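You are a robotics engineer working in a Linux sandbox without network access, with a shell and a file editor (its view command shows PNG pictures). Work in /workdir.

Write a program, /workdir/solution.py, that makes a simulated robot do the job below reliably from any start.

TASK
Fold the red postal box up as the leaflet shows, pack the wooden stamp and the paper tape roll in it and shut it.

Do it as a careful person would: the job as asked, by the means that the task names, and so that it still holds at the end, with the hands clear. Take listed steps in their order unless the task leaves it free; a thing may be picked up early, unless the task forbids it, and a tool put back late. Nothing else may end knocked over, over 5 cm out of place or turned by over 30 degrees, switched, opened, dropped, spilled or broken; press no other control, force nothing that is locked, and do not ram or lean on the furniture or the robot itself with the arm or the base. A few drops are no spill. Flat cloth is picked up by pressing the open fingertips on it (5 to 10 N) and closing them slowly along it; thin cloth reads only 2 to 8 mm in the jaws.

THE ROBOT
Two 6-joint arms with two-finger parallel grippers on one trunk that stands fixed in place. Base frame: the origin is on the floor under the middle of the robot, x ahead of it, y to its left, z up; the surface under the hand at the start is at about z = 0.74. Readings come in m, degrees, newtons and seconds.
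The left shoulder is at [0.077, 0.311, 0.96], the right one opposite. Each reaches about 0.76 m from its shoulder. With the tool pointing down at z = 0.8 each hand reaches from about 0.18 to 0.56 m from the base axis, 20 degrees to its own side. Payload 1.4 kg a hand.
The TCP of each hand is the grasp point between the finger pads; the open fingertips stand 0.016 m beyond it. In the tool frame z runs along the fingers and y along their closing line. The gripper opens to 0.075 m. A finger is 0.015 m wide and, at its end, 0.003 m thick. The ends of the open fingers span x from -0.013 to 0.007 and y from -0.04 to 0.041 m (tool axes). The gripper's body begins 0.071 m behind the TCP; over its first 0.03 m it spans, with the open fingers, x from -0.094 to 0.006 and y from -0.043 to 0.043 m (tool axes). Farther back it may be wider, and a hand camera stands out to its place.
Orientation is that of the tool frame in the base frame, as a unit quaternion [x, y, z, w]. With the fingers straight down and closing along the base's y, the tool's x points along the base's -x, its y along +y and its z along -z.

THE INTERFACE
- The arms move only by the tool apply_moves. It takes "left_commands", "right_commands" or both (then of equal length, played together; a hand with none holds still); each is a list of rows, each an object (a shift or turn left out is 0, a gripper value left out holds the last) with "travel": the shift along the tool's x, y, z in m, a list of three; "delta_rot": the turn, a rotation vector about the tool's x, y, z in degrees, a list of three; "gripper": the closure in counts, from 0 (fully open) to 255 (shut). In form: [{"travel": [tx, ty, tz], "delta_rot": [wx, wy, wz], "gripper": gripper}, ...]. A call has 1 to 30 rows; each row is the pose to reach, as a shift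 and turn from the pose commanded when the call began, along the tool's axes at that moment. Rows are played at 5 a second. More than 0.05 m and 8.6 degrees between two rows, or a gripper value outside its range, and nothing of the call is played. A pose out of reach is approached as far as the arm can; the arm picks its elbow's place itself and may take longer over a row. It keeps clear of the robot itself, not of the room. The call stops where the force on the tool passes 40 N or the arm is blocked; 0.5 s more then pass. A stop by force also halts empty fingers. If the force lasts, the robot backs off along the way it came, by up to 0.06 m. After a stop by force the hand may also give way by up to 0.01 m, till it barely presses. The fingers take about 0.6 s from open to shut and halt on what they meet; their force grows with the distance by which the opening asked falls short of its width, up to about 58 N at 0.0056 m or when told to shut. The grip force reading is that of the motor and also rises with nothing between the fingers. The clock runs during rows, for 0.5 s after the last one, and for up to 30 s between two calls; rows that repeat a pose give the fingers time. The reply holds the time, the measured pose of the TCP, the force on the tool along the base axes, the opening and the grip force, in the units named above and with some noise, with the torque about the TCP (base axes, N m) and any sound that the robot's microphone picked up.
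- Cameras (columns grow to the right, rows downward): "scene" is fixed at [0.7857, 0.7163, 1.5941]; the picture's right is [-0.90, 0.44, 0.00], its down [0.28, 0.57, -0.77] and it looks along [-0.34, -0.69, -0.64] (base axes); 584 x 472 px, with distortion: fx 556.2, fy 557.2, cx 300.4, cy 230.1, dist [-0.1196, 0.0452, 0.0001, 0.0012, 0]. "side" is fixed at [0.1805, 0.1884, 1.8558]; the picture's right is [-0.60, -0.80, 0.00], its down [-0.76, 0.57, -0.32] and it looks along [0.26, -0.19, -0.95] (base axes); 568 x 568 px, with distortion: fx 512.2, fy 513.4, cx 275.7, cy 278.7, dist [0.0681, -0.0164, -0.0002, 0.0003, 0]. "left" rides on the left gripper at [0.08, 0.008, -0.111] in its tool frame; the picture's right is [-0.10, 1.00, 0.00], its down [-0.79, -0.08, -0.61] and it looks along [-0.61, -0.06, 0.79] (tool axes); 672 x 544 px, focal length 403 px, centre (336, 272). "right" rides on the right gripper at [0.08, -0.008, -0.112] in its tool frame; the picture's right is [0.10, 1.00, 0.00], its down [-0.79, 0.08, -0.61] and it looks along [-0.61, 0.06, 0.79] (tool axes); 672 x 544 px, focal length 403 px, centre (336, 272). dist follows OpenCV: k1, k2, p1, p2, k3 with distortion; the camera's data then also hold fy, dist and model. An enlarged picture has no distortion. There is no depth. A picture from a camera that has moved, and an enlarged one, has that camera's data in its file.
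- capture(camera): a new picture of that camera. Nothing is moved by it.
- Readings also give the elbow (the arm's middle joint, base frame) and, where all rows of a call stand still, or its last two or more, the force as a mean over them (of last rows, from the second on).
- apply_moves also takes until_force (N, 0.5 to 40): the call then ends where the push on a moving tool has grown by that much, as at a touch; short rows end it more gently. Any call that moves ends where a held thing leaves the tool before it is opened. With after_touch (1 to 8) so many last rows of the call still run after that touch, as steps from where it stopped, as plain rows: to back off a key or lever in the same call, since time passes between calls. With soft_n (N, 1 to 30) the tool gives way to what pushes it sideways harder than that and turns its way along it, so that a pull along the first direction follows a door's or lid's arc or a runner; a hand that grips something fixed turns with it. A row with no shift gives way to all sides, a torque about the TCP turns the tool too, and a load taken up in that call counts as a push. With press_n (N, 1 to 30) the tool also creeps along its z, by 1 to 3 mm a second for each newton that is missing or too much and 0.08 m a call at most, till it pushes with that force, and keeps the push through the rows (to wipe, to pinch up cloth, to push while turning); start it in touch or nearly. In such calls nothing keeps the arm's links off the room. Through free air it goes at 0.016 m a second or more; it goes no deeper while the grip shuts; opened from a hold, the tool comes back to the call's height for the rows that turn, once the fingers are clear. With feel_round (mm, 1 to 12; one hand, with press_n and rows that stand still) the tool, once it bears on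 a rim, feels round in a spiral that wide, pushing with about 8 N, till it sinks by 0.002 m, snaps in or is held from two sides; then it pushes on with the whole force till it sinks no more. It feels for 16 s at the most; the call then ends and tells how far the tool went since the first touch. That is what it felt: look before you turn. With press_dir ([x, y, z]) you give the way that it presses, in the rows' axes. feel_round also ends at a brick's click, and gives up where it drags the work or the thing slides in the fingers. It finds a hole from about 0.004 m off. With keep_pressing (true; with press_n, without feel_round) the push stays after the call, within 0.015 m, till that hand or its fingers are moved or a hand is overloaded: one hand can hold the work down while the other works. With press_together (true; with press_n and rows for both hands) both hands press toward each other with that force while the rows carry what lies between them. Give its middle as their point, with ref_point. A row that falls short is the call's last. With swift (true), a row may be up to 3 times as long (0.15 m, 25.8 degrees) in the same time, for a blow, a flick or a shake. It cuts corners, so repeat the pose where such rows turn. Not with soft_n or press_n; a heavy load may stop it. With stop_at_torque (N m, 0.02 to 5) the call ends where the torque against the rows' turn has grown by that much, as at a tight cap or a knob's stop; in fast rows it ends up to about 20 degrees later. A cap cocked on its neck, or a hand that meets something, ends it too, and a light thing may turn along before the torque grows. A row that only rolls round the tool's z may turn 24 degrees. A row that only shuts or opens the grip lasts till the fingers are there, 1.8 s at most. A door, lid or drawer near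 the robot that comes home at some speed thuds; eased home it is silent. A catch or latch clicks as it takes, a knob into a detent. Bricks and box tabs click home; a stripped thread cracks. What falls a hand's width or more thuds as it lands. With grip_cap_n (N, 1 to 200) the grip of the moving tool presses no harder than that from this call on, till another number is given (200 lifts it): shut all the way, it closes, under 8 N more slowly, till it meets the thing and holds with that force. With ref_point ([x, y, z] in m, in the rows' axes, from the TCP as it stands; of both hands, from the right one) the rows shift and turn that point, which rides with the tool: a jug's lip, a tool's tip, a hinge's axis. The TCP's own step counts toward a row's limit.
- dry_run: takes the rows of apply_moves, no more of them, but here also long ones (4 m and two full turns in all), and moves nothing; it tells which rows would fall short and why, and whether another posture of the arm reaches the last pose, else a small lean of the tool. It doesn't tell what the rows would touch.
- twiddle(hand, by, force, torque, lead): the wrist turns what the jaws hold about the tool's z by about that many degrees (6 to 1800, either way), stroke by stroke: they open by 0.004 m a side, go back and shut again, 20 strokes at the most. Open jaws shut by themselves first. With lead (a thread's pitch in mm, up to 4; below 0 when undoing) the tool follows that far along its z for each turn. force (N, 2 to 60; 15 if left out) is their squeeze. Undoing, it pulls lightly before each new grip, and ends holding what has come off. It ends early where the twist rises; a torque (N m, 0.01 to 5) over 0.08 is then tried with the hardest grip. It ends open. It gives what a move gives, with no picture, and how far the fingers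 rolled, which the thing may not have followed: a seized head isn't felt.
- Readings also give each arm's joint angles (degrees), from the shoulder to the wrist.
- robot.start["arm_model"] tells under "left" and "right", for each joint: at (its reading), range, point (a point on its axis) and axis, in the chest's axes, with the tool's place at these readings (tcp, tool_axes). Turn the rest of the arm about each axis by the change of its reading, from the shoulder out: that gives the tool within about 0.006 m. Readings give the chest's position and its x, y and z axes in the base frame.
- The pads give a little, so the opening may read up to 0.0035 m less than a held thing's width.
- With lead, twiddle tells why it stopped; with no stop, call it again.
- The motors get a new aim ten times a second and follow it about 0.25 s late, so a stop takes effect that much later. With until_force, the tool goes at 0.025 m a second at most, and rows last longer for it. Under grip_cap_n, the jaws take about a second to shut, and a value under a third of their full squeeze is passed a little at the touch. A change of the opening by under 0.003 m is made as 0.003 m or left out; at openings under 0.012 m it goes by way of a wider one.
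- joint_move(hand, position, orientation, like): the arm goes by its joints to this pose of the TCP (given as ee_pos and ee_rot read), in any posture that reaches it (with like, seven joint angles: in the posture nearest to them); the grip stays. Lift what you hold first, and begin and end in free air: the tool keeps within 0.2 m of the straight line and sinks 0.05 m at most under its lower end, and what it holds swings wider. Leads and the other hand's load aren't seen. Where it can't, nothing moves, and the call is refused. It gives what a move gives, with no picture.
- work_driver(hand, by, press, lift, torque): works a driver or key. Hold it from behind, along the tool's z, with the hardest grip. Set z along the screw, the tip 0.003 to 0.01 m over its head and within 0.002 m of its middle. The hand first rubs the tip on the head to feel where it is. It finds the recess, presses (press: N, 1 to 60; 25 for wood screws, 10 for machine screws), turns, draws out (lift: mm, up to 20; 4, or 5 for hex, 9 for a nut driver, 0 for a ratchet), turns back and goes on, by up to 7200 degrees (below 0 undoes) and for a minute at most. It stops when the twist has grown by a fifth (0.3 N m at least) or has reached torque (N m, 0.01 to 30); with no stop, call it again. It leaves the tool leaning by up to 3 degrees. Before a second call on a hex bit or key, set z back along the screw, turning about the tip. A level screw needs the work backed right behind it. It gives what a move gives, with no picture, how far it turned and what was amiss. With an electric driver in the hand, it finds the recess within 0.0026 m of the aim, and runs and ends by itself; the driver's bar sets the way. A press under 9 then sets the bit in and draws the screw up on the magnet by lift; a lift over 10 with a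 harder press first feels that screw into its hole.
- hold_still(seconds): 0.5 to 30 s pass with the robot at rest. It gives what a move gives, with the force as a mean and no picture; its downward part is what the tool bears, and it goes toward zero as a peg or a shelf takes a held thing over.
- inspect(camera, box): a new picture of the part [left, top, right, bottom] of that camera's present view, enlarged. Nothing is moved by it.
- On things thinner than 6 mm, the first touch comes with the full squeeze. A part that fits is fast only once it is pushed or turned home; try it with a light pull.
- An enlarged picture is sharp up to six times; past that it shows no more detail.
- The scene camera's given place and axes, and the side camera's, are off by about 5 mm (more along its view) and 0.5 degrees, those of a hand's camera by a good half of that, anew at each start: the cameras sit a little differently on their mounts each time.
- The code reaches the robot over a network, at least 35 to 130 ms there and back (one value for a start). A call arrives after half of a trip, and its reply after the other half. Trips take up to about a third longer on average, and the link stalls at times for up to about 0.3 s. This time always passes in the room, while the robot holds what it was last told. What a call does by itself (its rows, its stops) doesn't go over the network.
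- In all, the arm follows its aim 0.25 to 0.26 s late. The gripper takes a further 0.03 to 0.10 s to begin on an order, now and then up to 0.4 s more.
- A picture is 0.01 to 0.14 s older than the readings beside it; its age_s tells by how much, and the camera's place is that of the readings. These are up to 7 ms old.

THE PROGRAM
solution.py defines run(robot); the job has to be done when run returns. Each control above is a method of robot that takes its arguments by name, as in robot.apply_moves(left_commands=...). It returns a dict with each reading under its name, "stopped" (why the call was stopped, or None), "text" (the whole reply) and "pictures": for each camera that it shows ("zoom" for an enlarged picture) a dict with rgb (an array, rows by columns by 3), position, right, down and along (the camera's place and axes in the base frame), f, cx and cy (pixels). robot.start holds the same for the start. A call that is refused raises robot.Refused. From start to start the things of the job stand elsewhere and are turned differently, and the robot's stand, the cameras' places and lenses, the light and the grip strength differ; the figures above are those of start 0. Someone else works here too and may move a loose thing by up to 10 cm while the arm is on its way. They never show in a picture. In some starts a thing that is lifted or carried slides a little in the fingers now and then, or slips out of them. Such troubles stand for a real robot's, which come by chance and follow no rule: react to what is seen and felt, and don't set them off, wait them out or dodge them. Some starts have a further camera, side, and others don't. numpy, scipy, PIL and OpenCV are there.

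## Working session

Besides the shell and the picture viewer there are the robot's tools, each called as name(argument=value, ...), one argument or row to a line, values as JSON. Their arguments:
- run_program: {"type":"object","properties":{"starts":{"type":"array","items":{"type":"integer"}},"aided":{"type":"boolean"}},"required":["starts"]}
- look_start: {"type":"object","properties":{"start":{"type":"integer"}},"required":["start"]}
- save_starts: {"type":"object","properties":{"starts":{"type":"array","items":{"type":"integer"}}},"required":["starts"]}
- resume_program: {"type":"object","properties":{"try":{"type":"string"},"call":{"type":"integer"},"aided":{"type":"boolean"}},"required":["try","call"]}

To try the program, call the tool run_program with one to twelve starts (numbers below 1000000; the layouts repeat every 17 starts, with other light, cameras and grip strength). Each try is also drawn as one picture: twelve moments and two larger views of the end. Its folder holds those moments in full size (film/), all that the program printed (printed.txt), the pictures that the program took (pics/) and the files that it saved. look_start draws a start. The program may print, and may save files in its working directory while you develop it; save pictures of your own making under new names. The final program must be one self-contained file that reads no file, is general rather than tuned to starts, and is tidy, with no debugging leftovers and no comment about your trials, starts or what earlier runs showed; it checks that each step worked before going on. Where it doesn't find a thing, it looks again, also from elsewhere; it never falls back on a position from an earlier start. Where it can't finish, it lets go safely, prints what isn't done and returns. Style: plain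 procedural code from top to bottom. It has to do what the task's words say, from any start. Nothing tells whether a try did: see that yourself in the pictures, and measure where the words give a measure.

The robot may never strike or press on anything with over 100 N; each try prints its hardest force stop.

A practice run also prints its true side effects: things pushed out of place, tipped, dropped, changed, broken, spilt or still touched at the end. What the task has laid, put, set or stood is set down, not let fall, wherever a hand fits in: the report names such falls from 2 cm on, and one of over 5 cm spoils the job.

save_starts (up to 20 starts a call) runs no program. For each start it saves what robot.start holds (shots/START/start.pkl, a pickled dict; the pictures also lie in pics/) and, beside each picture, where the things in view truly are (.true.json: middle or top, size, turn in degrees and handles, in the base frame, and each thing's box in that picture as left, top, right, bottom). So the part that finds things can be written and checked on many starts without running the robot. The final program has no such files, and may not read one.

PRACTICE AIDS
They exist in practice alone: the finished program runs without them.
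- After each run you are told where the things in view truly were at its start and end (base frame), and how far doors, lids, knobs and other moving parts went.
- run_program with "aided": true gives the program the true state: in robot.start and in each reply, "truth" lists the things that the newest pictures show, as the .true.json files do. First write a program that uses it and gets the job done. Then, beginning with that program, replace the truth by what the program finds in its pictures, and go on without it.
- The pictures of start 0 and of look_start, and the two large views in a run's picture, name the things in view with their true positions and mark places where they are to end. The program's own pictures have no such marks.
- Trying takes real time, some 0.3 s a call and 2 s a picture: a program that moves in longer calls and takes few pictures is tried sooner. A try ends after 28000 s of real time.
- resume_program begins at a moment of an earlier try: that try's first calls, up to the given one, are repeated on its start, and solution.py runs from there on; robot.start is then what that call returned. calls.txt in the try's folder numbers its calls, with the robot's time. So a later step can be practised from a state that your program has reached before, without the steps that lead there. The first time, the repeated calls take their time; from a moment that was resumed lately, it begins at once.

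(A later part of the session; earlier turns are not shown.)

run_program(
  starts=[32,33,34,43],
  aided=true,
)

```text
start 32: the program ran to its end; ended at 788 s after 387 calls; force stops 0; side effects: none; picture: runs/056_start32/film.png
truly, at the start (base frame, m): red postal box middle [0.456, -0.052, 0.741], turned -69.0 degrees; wooden stamp middle [0.41, 0.122, 0.749], turned 22.0 degrees; red postal box inside top [0.457, -0.051, 0.743], turned -69.0 degrees; paper tape roll middle [0.394, -0.327, 0.749], turned 122.0 degrees; red postal box left front ear middle [0.33, 0.014, 0.741], turned to -0.0 degrees (shut 90.0, open 0.0); red postal box left side middle [0.419, 0.047, 0.741], turned to -0.0 degrees (shut 90.0, open 0.0); red postal box front wall middle [0.368, -0.084, 0.741], turned to -0.0 degrees (shut 90.0, open 0.0); red postal box left back ear middle [0.505, 0.08, 0.741], turned to 0.0 degrees (shut 90.0, open 0.0); red postal box wall top middle [0.343, -0.094, 0.741], turned to -0.0 degrees (shut 90.0, open 0.0); red postal box inner wall middle [0.317, -0.103, 0.741], turned to 0.0 degrees (shut 90.0, open 0.0); red postal box back wall middle [0.543, -0.019, 0.741], turned to -0.0 degrees (shut 90.0, open 0.0); red postal box left lid wing middle [0.595, 0.102, 0.741], turned to 0.0 degrees (shut 90.0, open 0.0); red postal box right front ear middle [0.404, -0.184, 0.741], turned to -0.0 degrees (shut 90.0, open 0.0); red postal box right side middle [0.493, -0.151, 0.741], turned to -0.0 degrees (shut 90.0, open 0.0); red postal box lid middle [0.625, 0.012, 0.741], turned to 0.0 degrees (shut 90.0, open 0.0); red postal box right back ear middle [0.579, -0.118, 0.741], turned to 0.0 degrees (shut 90.0, open 0.0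)
truly, at the end (base frame, m): red postal box middle [0.344, 0.012, 0.741], turned -87.0 degrees; wooden stamp middle [0.35, 0.045, 0.752], turned -40.0 degrees; red postal box inside top [0.345, 0.012, 0.743], turned -87.0 degrees; paper tape roll middle [0.354, -0.022, 0.752], turned 167.0 degrees; red postal box left side middle [0.34, 0.094, 0.766], turned to 89.5 degrees (shut 90.0, open 0.0); red postal box left lid wing middle [0.343, 0.09, 0.768], turned to 87.8 degrees (shut 90.0, open 0.0); red postal box right side middle [0.348, -0.07, 0.766], turned to 89.5 degrees (shut 90.0, open 0.0); red postal box right lid wing middle [0.35, -0.065, 0.768], turned to 88.3 degrees (shut 90.0, open 0.0); red postal box left front ear middle [0.275, 0.061, 0.766], turned to 89.6 degrees (shut 90.0, open 0.0); red postal box right front ear middle [0.28, -0.044, 0.766], turned to 89.6 degrees (shut 90.0, open 0.0); red postal box left back ear middle [0.407, 0.07, 0.766], turned to 89.7 degrees (shut 90.0, open 0.0); red postal box right back ear middle [0.412, -0.04, 0.766], turned to 89.7 degrees (shut 90.0, open 0.0); red postal box wall top middle [0.278, 0.009, 0.79], turned to 89.0 degrees (shut 90.0, open 0.0); red postal box lid middle [0.349, 0.012, 0.786], turned to 92.8 degrees (shut 90.0, open 0.0); red postal box inner wall middle [0.282, 0.009, 0.766], turned to 90.1 degrees (shut 90.0, open 0.0); red postal box front wall middle [0.274, 0.009, 0.766], turned to 89.4 degrees (shut 90.0, open 0.0)
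truly, parts that move: red postal box left front ear turns from 90 (shut) to 0 (open) degrees: -0 at the start, -27.9 to 153.8 on the way, 89.6 at the end; red postal box left side turns from 90 (shut) to 0 (open) degrees: -0 at the start, -0.1 to 146.7 on the way, 89.5 at the end; red postal box front wall turns from 90 (shut) to 0 (open) degrees: -0 at the start, -0 to 90.6 on the way, 89.4 at the end; red postal box left back ear turns from 90 (shut) to 0 (open) degrees: 0 at the start, -27.9 to 156.5 on the way, 89.7 at the end; red postal box wall top turns from 90 (shut) to 0 (open) degrees: -0 at the start, -0 to 98.3 on the way, 89 at the end; red postal box inner wall turns from 90 (shut) to 0 (open) degrees: 0 at the start, 0 to 107.4 on the way, 90.1 at the end; red postal box back wall turns from 90 (shut) to 0 (open) degrees: -0 at the start, -1.2 to 90.5 on the way, 90.1 at the end; red postal box left lid wing turns from 90 (shut) to 0 (open) degrees: 0 at the start, 0 to 138.6 on the way, 87.8 at the end
The box is folded, packed and shut.

start 33: the program ran to its end; ended at 123 s after 57 calls; force stops 0; side effects: none; picture: runs/056_start33/film.png
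truly, at the start (base frame, m): red postal box middle [0.377, -0.122, 0.741], turned -127.0 degrees; wooden stamp middle [0.347, 0.123, 0.749], turned 2.0 degrees; red postal box inside top [0.379, -0.123, 0.743], turned -127.0 degrees; paper tape roll middle [0.34, -0.365, 0.749], turned 88.0 degrees; red postal box inner wall middle [0.259, -0.034, 0.741], turned to 0.0 degrees (shut 90.0, open 0.0); red postal box wall top middle [0.28, -0.051, 0.741], turned to -0.0 degrees (shut 90.0, open 0.0); red postal box front wall middle [0.302, -0.067, 0.741], turned to -0.0 degrees (shut 90.0, open 0.0); red postal box left front ear middle [0.364, 0.019, 0.741], turned to -0.0 degrees (shut 90.0, open 0.0); red postal box right side middle [0.314, -0.207, 0.741], turned to -0.0 degrees (shut 90.0, open 0.0); red postal box right back ear middle [0.389, -0.262, 0.741], turned to 0.0 degrees (shut 90.0, open 0.0); red postal box right front ear middle [0.238, -0.151, 0.741], turned to -0.0 degrees (shut 90.0, open 0.0); red postal box left side middle [0.44, -0.037, 0.741], turned to -0.0 degrees (shut 90.0, open 0.0); red postal box right lid wing middle [0.469, -0.308, 0.741], turned to 0.0 degrees (shut 90.0, open 0.0); red postal box back wall middle [0.452, -0.178, 0.741], turned to -0.0 degrees (shut 90.0, open 0.0); red postal box left back ear middle [0.514, -0.093, 0.741], turned to 0.0 degrees (shut 90.0, open 0.0); red postal box lid middle [0.523, -0.23, 0.741], turned to 0.0 degrees (shut 90.0, open 0.0)
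truly, at the end (base frame, m): red postal box middle [0.356, -0.154, 0.741], turned -124.0 degrees; wooden stamp middle [0.324, 0.227, 0.749], turned -15.0 degrees; red postal box inside top [0.358, -0.155, 0.743], turned -124.0 degrees; paper tape roll middle [0.34, -0.365, 0.749], turned 88.0 degrees; red postal box right back ear middle [0.375, -0.293, 0.742], turned to 0.7 degrees (shut 90.0, open 0.0); red postal box right side middle [0.298, -0.242, 0.742], turned to 0.0 degrees (shut 90.0, open 0.0); red postal box right lid wing middle [0.457, -0.335, 0.742], turned to 0.1 degrees (shut 90.0, open 0.0); red postal box right front ear middle [0.219, -0.189, 0.742], turned to 0.0 degrees (shut 90.0, open 0.0); red postal box back wall middle [0.434, -0.205, 0.741], turned to 0.0 degrees (shut 90.0, open 0.0); red postal box lid middle [0.507, -0.254, 0.742], turned to -0.0 degrees (shut 90.0, open 0.0); red postal box front wall middle [0.279, -0.102, 0.741], turned to -0.0 degrees (shut 90.0, open 0.0); red postal box lid flap middle [0.577, -0.3, 0.741], turned to -0.0 degrees (shut 90.0, open 0.0); red postal box wall top middle [0.256, -0.087, 0.742], turned to 0.0 degrees (shut 90.0, open 0.0); red postal box inner wall middle [0.233, -0.072, 0.742], turned to -0.0 degrees (shut 90.0, open 0.0); red postal box left back ear middle [0.492, -0.117, 0.742], turned to 0.0 degrees (shut 90.0, open 0.0); red postal box left lid wing middle [0.562, -0.176, 0.742], turned to 0.0 degrees (shut 90.0, open 0.0)
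truly, parts that move: red postal box inner wall turns from 90 (shut) to 0 (open) degrees: 0 at the start, 0 to 0 on the way, -0 at the end; red postal box wall top turns from 90 (shut) to 0 (open) degrees: -0 at the start, -0 to -0 on the way, 0 at the end; red postal box front wall turns from 90 (shut) to 0 (open) degrees: -0 at the start, -0 to -0 on the way, -0 at the end; red postal box left front ear turns from 90 (shut) to 0 (open) degrees: -0 at the start, -0 to -0 on the way, 0 at the end; red postal box right side turns from 90 (shut) to 0 (open) degrees: -0 at the start, -0 to -0 on the way, 0 at the end; red postal box right back ear turns from 90 (shut) to 0 (open) degrees: 0 at the start, 0 to 0.7 on the way, 0.7 at the end; red postal box right front ear turns from 90 (shut) to 0 (open) degrees: -0 at the start, -0 to -0 on the way, 0 at the end; red postal box left side turns from 90 (shut) to 0 (open) degrees: -0 at the start, -0.1 to -0 on the way, 0 at the end
Stopped: the box cannot be made out. Not done: laying out the flat box; folding up the sides; folding and locking the front wall; folding the back ears and wall; folding the flap and the wings; packing the stamp and the tape; shutting the lid

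start 34: the program ran to its end; ended at 774 s after 408 calls; force stops 0; side effects: none; picture: runs/056_start34/film.png
truly, at the start (base frame, m): red postal box middle [0.389, -0.012, 0.741], turned -97.0 degrees; wooden stamp middle [0.374, 0.184, 0.749], turned -5.0 degrees; red postal box inside top [0.391, -0.012, 0.743], turned -97.0 degrees; paper tape roll middle [0.388, -0.258, 0.749], turned 84.0 degrees; red postal box left front ear middle [0.308, 0.105, 0.741], turned to -0.0 degrees (shut 90.0, open 0.0); red postal box right side middle [0.375, -0.117, 0.741], turned to -0.0 degrees (shut 90.0, open 0.0); red postal box left side middle [0.402, 0.093, 0.741], turned to -0.0 degrees (shut 90.0, open 0.0); red postal box right front ear middle [0.281, -0.104, 0.741], turned to -0.0 degrees (shut 90.0, open 0.0); red postal box front wall middle [0.296, 0.0, 0.741], turned to -0.0 degrees (shut 90.0, open 0.0); red postal box wall top middle [0.269, 0.003, 0.741], turned to -0.0 degrees (shut 90.0, open 0.0); red postal box inner wall middle [0.242, 0.007, 0.741], turned to 0.0 degrees (shut 90.0, open 0.0); red postal box right back ear middle [0.467, -0.128, 0.741], turned to 0.0 degrees (shut 90.0, open 0.0); red postal box left back ear middle [0.494, 0.081, 0.741], turned to 0.0 degrees (shut 90.0, open 0.0); red postal box back wall middle [0.481, -0.024, 0.741], turned to -0.0 degrees (shut 90.0, open 0.0); red postal box right lid wing middle [0.559, -0.13, 0.741], turned to 0.0 degrees (shut 90.0, open 0.0); red postal box lid middle [0.569, -0.035, 0.741], turned to 0.0 degrees (shut 90.0, open 0.0)
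truly, at the end (base frame, m): red postal box middle [0.334, 0.004, 0.741], turned -90.0 degrees; wooden stamp middle [0.342, 0.035, 0.752], turned -44.0 degrees; red postal box inside top [0.336, 0.004, 0.743], turned -90.0 degrees; paper tape roll middle [0.343, -0.032, 0.752], turned 128.0 degrees; red postal box left side middle [0.335, 0.085, 0.766], turned to 89.5 degrees (shut 90.0, open 0.0); red postal box right side middle [0.334, -0.078, 0.766], turned to 89.5 degrees (shut 90.0, open 0.0); red postal box left lid wing middle [0.338, 0.08, 0.768], turned to 91.6 degrees (shut 90.0, open 0.0); red postal box right lid wing middle [0.337, -0.074, 0.768], turned to 87.8 degrees (shut 90.0, open 0.0); red postal box left front ear middle [0.269, 0.057, 0.766], turned to 89.6 degrees (shut 90.0, open 0.0); red postal box right front ear middle [0.268, -0.048, 0.766], turned to 89.6 degrees (shut 90.0, open 0.0); red postal box left back ear middle [0.4, 0.058, 0.766], turned to 89.6 degrees (shut 90.0, open 0.0); red postal box right back ear middle [0.4, -0.051, 0.766], turned to 89.6 degrees (shut 90.0, open 0.0); red postal box wall top middle [0.268, 0.004, 0.79], turned to 87.0 degrees (shut 90.0, open 0.0); red postal box lid middle [0.339, 0.004, 0.786], turned to 92.9 degrees (shut 90.0, open 0.0); red postal box inner wall middle [0.272, 0.004, 0.766], turned to 92.1 degrees (shut 90.0, open 0.0); red postal box front wall middle [0.265, 0.004, 0.766], turned to 89.4 degrees (shut 90.0, open 0.0)
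truly, parts that move: red postal box left front ear turns from 90 (shut) to 0 (open) degrees: -0 at the start, -30.1 to 153.3 on the way, 89.6 at the end; red postal box right side turns from 90 (shut) to 0 (open) degrees: -0 at the start, -0.1 to 146.5 on the way, 89.5 at the end; red postal box left side turns from 90 (shut) to 0 (open) degrees: -0 at the start, -0.1 to 147.2 on the way, 89.5 at the end; red postal box right front ear turns from 90 (shut) to 0 (open) degrees: -0 at the start, -27.9 to 153.8 on the way, 89.6 at the end; red postal box front wall turns from 90 (shut) to 0 (open) degrees: -0 at the start, -0 to 90.6 on the way, 89.4 at the end; red postal box wall top turns from 90 (shut) to 0 (open) degrees: -0 at the start, -0 to 98.4 on the way, 87 at the end; red postal box inner wall turns from 90 (shut) to 0 (open) degrees: 0 at the start, 0 to 110.4 on the way, 92.1 at the end; red postal box right back ear turns from 90 (shut) to 0 (open) degrees: 0 at the start, -27.9 to 151.7 on the way, 89.6 at the end
The box is folded, packed and shut.

start 43: the program ran to its end; ended at 719 s after 369 calls; force stops 0; side effects: none; picture: runs/056_start43/film.png
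truly, at the start (base frame, m): red postal box middle [0.446, -0.043, 0.741], turned -103.0 degrees; wooden stamp middle [0.468, 0.207, 0.749], turned -33.0 degrees; red postal box inside top [0.447, -0.043, 0.743], turned -103.0 degrees; paper tape roll middle [0.451, -0.23, 0.749], turned 103.0 degrees
truly, at the end (base frame, m): red postal box middle [0.333, 0.002, 0.741], turned -91.0 degrees; wooden stamp middle [0.341, 0.033, 0.752], turned -44.0 degrees; red postal box inside top [0.335, 0.002, 0.743], turned -91.0 degrees; paper tape roll middle [0.342, -0.032, 0.752], turned 130.0 degrees; red postal box left side middle [0.334, 0.084, 0.766], turned to 89.5 degrees (shut 90.0, open 0.0); red postal box left lid wing middle [0.337, 0.079, 0.768], turned to 88.1 degrees (shut 90.0, open 0.0); red postal box right side middle [0.331, -0.08, 0.766], turned to 89.5 degrees (shut 90.0, open 0.0); red postal box right lid wing middle [0.335, -0.076, 0.768], turned to 87.8 degrees (shut 90.0, open 0.0); red postal box left front ear middle [0.268, 0.055, 0.766], turned to 89.6 degrees (shut 90.0, open 0.0); red postal box right front ear middle [0.266, -0.05, 0.766], turned to 89.6 degrees (shut 90.0, open 0.0); red postal box left back ear middle [0.4, 0.055, 0.766], turned to 89.6 degrees (shut 90.0, open 0.0); red postal box right back ear middle [0.398, -0.054, 0.766], turned to 89.6 degrees (shut 90.0, open 0.0); red postal box wall top middle [0.267, 0.003, 0.79], turned to 89.3 degrees (shut 90.0, open 0.0); red postal box lid middle [0.338, 0.002, 0.786], turned to 92.9 degrees (shut 90.0, open 0.0); red postal box front wall middle [0.264, 0.003, 0.766], turned to 89.4 degrees (shut 90.0, open 0.0); red postal box inner wall middle [0.271, 0.003, 0.766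], turned to 89.9 degrees (shut 90.0, open 0.0)
truly, parts that move: red postal box right front ear turns from 90 (shut) to 0 (open) degrees: -0 at the start, -31.5 to 153.5 on the way, 89.6 at the end; red postal box right side turns from 90 (shut) to 0 (open) degrees: -0 at the start, -0.4 to 147.5 on the way, 89.5 at the end; red postal box left front ear turns from 90 (shut) to 0 (open) degrees: -0 at the start, -28.6 to 151.1 on the way, 89.6 at the end; red postal box right back ear turns from 90 (shut) to 0 (open) degrees: 0 at the start, -31.4 to 154.1 on the way, 89.6 at the end; red postal box front wall turns from 90 (shut) to 0 (open) degrees: -0 at the start, -0 to 90.6 on the way, 89.4 at the end; red postal box wall top turns from 90 (shut) to 0 (open) degrees: -0 at the start, -0 to 98.3 on the way, 89.3 at the end; red postal box left side turns from 90 (shut) to 0 (open) degrees: -0 at the start, -0.1 to 146.9 on the way, 89.5 at the end; red postal box inner wall turns from 90 (shut) to 0 (open) degrees: 0 at the start, 0 to 109.3 on the way, 89.9 at the end
The box is folded, packed and shut.
```

```bash
cd /workdir; ls; ls dev; wc -l dev/*.py; cat solution.py; cat lg.sh; ls runs | tail -12
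```

```text
cals.pkl
cams.py
chk.py
dev
e1.py
e10.py
e11.py
e12.py
e13.py
e14.py
e15.py
e16.py
e17.py
e18.py
e19.py
e2.py
e20.py
e21.py
e22.py
e23.py
e3.py
e4.py
e5.py
e6.py
e7.py
e8.py
e9.py
hovers.pkl
last.sh
lg.sh
lint.py
ll.sh
pics
piv.py
rect.py
runs
sheet.py
shots
show.py
solution.py
start0
top.py
v0.py
v1.py
v2.py
v3.out
v3.py
v4.py
v5.py
v6.py
v7.py
v8.py
__pycache__
aided.py
ctl.py
job.py
kin.py
model.py
model_055.bak
off.py
rig.py
seq.py
seq_047.bak
seq_050.bak
seq_052.bak
seq_055.bak
track.py
    99 dev/aided.py
   388 dev/ctl.py
   241 dev/job.py
   111 dev/kin.py
   192 dev/model.py
   167 dev/off.py
   127 dev/rig.py
   621 dev/seq.py
   261 dev/track.py
  2207 total
import sys; sys.path.insert(0,'/workdir/dev')
from job import *
def run(robot):
    chain(robot)
#!/bin/bash
# lg.sh run pattern [width]
for d in /workdir/runs/$1_*; do echo "== ${d##*/}"; grep -E "$2" $d/log.txt | sed 's/  */ /g; s/\[ /[/g; s/ \]/]/g' | cut -c1-${3:-200}; done
055_start19
055_start20
055_start22
055_start23
055_start24
055_start25
055_start27
055_start28
056_start32
056_start33
056_start34
056_start43
```

```bash
cd /workdir; cat dev/job.py
```

```text
from seq import *

FRONT_X, LID_X = 0.384, 0.333
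PACKED_AT = {"stamp": (0.005, 0.032, 0.003), "tape": (0.005, -0.034, 0.003)}


def look(hoped={}):
    """See from both hands where the box stands and how its creases are folded."""
    tag("look")
    stand_off({h: look_pose(h) for h in HANDS})
    for _ in range(2):
        views = [make_view(picture(h), camera(h) @ S["trim"][h]) for h in HANDS]
        box, angles, fit = track(views, S["box"], S["angles"], hoped)
        if fit < 0.62:
            log("low fit", fit)
            box, angles, fit = track(views, search_widely(views, S["box"], angles), S["angles"], hoped)
        if fit < 0.62:
            box, angles, fit = track(views, box, angles, {n: a for n, a in angles.items() if LOCKED.get(n) != a})
        if fit > 0.55:
            break
    log_look(views, box, angles, fit, hoped)
    need(fit > 0.55, "the box cannot be made out")
    S["box"], S["angles"] = box, angles
    return views


def attempt(step, *args, hoped={}):
    """Do a step, get clear if it goes wrong, and see what came of it."""
    S["heard"] = ""
    log("DO", step.__name__, *[a for a in args if isinstance(a, str)])
    try:
        step(*args)
    except Failed as why:
        print(f"{step.__name__}: {why}"[:110])
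        log("FAILED", why)
        let_go()
    return look(hoped)


def off_by(to):
    """How far the box stands from this place; 1 is near enough for any step."""
    D = inv(to) @ S["box"]
    return max(np.abs(D[:2, 3]).max() / 0.007, abs(yaw_of(D)) / 2.5)


def find_blank(count):
    """Find the flat blank, first with the fixed cameras, else with the hands', and calibrate both arms on it."""
    for by_hand in (False, True, True):
        stand_off({h: look_pose(h) if by_hand else park_pose(h) for h in HANDS})
        shots = [(picture(h), camera(h)) for h in HANDS if by_hand] + [(p, camera_pose(p)) for p in map(picture, S["fixed"])]
        S["box"], score = blank_in(shots)
        log("blank", score, S["box"][:2, 3], yaw_of(S["box"]))
        stand_off({h: park_pose(h) for h in HANDS})
        if score > 0.4 and survey(count):
            return
    raise Failed("the flat box was not found")


def seek(name):
    """Look for the stamp or the tape from one place after another, unless it has been seen since it was last moved."""
    for x, y in ((0.32, 0.24), (0.42, 0.3), (0.25, 0.4), (0.34, 0.13), (0.38, 0.45), (0.45, 0.15)):
        if name in S["things"]:
            return S["things"][name][0]
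        stand_off({h: tool([x, SIGN[h] * y, 0.97], lean(max(0, x - 0.34) * 150, [1, 0]), BACK) for h in HANDS})
        for h in HANDS:
            note_things(picture(h), camera(h), 0.6)
        log("seek", name, S["things"])
    need(name in S["things"], f"the {name} was not found")
    return S["things"][name][0]


def clear_way(to):
    """Put the stamp and the tape aside if the blank, or a hand, would meet them on the way to this place."""
    def room(p):
        spots = np.array([apply(inv(blend(S["box"], to, t)), p)[:2] for t in np.linspace(0, 1, 6)])
        covered = any(inside(PANELS[n][3], spots).any() for n in NAMES)
        return 0 if covered else cKDTree(RIM[:, 1:3]).query(spots)[0].min()
    for name, wanted in (("stamp", 0.064), ("tape", 0.052)):
        for tries_left in (3, 2, 1, 0):
            at = seek(name)
            if room(at) > wanted:
                break
            need(tries_left, f"the {name} lies in the way")
            s = 1 if at[1] > S["box"][1, 3] else -1
            spots = [np.array([x, s * y, TABLE]) for x in (0.33, 0.37, 0.41) for y in np.arange(0.22, 0.47, 0.02)]
            spot = min(spots, key=lambda p: np.linalg.norm(p - at) + (room(p) < wanted + 0.015))
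            log("aside", name, at, spot)
            try:
                shift_thing(name, spot, 14)
            except Failed as why:
                print(f"moving the {name} aside: {why}"[:110])
                let_go()


def lay_out():
    """Bring the flat blank to where both hands work best, and calibrate there."""
    find_blank(4)
    regauge()
    S["table_edge"] = apply(S["box"], np.c_[RIM[:, 1:3], 0 * RIM[:, 0]])[:, 0].min() + 0.01
    to = place(FRONT_X, 0)
    clear_way(to)
    for _ in range(3):
        if off_by(to) > 1.5:
            attempt(drag, to)
    need(off_by(to) < 4, "the flat box could not be brought in front")
    stand_off({h: park_pose(h) for h in HANDS})
    if not survey(8):
        find_blank(8)
    regauge()
    stand_off({h: look_pose(h) for h in HANDS})
    for h in HANDS:
        pic, expected = picture(h), inv(camera(h)) @ S["box"]
        seen, n, res = fit_flat(pic, expected, (10, 6, 4, 4), (0.002, 0.006))
        if n > 150 and res < 0.6:
            S["trim"][h] = expected @ inv(seen)
        log("trim", n, res, S["trim"][h][:3, 3] * 1000, np.degrees(rotvec(S["trim"][h][:3, :3])))


def bring_to(x, within=1):
    if off_by(place(x, 0)) > within:
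        attempt(carry, place(x, 0))


def fold(name, least, x, step, *args, hoped):
    """Repeat a step, with the box at this distance, till the named crease stays folded far enough."""
    for _ in range(3):
        if S["angles"][name] < least:
            if x:
                bring_to(x)
            attempt(step, *args, hoped=hoped)
    need(S["angles"][name] >= least - 5, f"the {name} panel is not folded")


def fold_sides():
    for h in ("right", "left"):
        fold(h + " side", 81, None, side, h, hoped={h + " side": 86, h + " front ear": -15, h + " back ear": -15})


def fold_front():
    for h in ("right", "left"):
        fold(h + " front ear", 75, FRONT_X, ear, h, "front", hoped={h + " front ear": 86})
    fold("front", 22, FRONT_X, tip_front, hoped=dict(front=30))
    fold("front", 85, FRONT_X, roll_over, "right", hoped=dict(front=89, top=90, inner=90))


def fold_back():
    for h in ("right", "left"):
        fold(h + " back ear", 75, LID_X, back_ear, h, hoped={h + " back ear": 85})
    fold("back", 20, LID_X, tip_back, hoped=dict(back=28))


def fold_lid():
    fold("flap", 56, LID_X, lid_panel, "right", "flap", hoped=dict(flap=63, back=27))
    for h in ("right", "left"):
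        fold(h + " wing", 83, LID_X, lid_panel, h, h + " wing", hoped={h + " wing": 88, "back": 25})


def shutting_place():
    return np.clip(S["table_edge"] + 0.068, 0.335, 0.352)


def is_packed(name):
    return name in S["things"] and np.all(np.abs(apply(inv(S["box"]), S["things"][name][0])[:2]) < [0.04, 0.055])


def pack():
    bring_to(shutting_place())
    for name, spot in PACKED_AT.items():
        for tries_left in (4, 3, 2, 1, 0):
            seek(name)
            if is_packed(name):
                break
            need(tries_left, f"the {name} is not in the box")
            try:
                shift_thing(name, apply(S["box"], spot), 56)
            except Failed as why:
                print(f"packing the {name}: {why}"[:110])
                let_go()
        log("packed", name, apply(inv(S["box"]), S["things"][name][0]), S["things"][name][1])
    look()


def is_shut():
    return S["angles"]["back"] + S["angles"]["lid"] > 175


def close_lid():
    for _ in range(3):
        if S["angles"]["back"] + S["angles"]["lid"] < 160:
            need(S["angles"]["flap"] > 50 and off_by(place(shutting_place(), 0)) < 5, "the flap could not be tucked in")
            attempt(shut, hoped=dict(back=88, lid=94, flap=85))
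        elif not is_shut():
            attempt(press_lid, hoped=dict(back=88, lid=94))
    need(is_shut(), "the lid is not shut")


STEPS = [(lay_out, "laying out the flat box"), (fold_sides, "folding up the sides"), (fold_front, "folding and locking the front wall"),
         (fold_back, "folding the back ears and wall"), (fold_lid, "folding the flap and the wings"), (pack, "packing the stamp and the tape"),
         (close_lid, "shutting the lid")]


def run_steps(first=0):
    todo = STEPS[first:]
    try:
        while todo:
            log("STEP", todo[0][0].__name__)
            todo[0][0]()
            todo.pop(0)
        print("The box is folded, packed and shut.")
    except (Failed, S["robot"].Refused) as why:
        print(f"Stopped: {why}. Not done:", "; ".join(what for _, what in todo))
        log("GAVE UP", why)
    try:
        if todo:
            let_go()
        stand_off({h: park_pose(h) for h in HANDS})
    except (Failed, S["robot"].Refused) as why:
        print(f"The hands could not be parked: {why}")
    snap()


def regauge():
    if "red postal box" in truth():
        S["gauge"] = np.eye(4); S["gauge"] = S["box"] @ inv(true_box())


def log_look(views, box, angles, fit, hoped):
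    t = f"LOOK fit {fit:.2f} box {box[0, 3]:.3f},{box[1, 3]:.3f},{yaw_of(box):.1f} " + " ".join(f"{n}={angles[n]:.0f}" for n in hoped) + f" t={S['r']['clock']:.0f}"
    d = dict(name=S.get("tag"), est=(box, angles), prior=(S["box"], S["angles"]), hoped=hoped, pics={h: v["pic"] for h, v in zip(HANDS, views)}, cams={h: inv(v["to_cam"]) for h, v in zip(HANDS, views)})
    if "red postal box" in truth():
        D = inv(true_box()) @ box; A = true_angles()
        t += f" ERR {D[0, 3] * 1000:.1f},{D[1, 3] * 1000:.1f},{yaw_of(D):.1f} " + " ".join(f"{n}:{A[n]:.0f}({angles[n] - A[n]:+.0f})" for n in A if abs(angles[n] - A[n]) > 3.5)
        d.update(box=true_box(), angles=A)
    log(t)
    pickle.dump(d, open(f"see_{S['n']:03d}.pkl", "wb"))


def chain(robot, first="lay_out", resume=None):
    begin(robot, resume)
    if not resume: setup()
    run_steps([f.__name__ for f, _ in STEPS].index(first))
```

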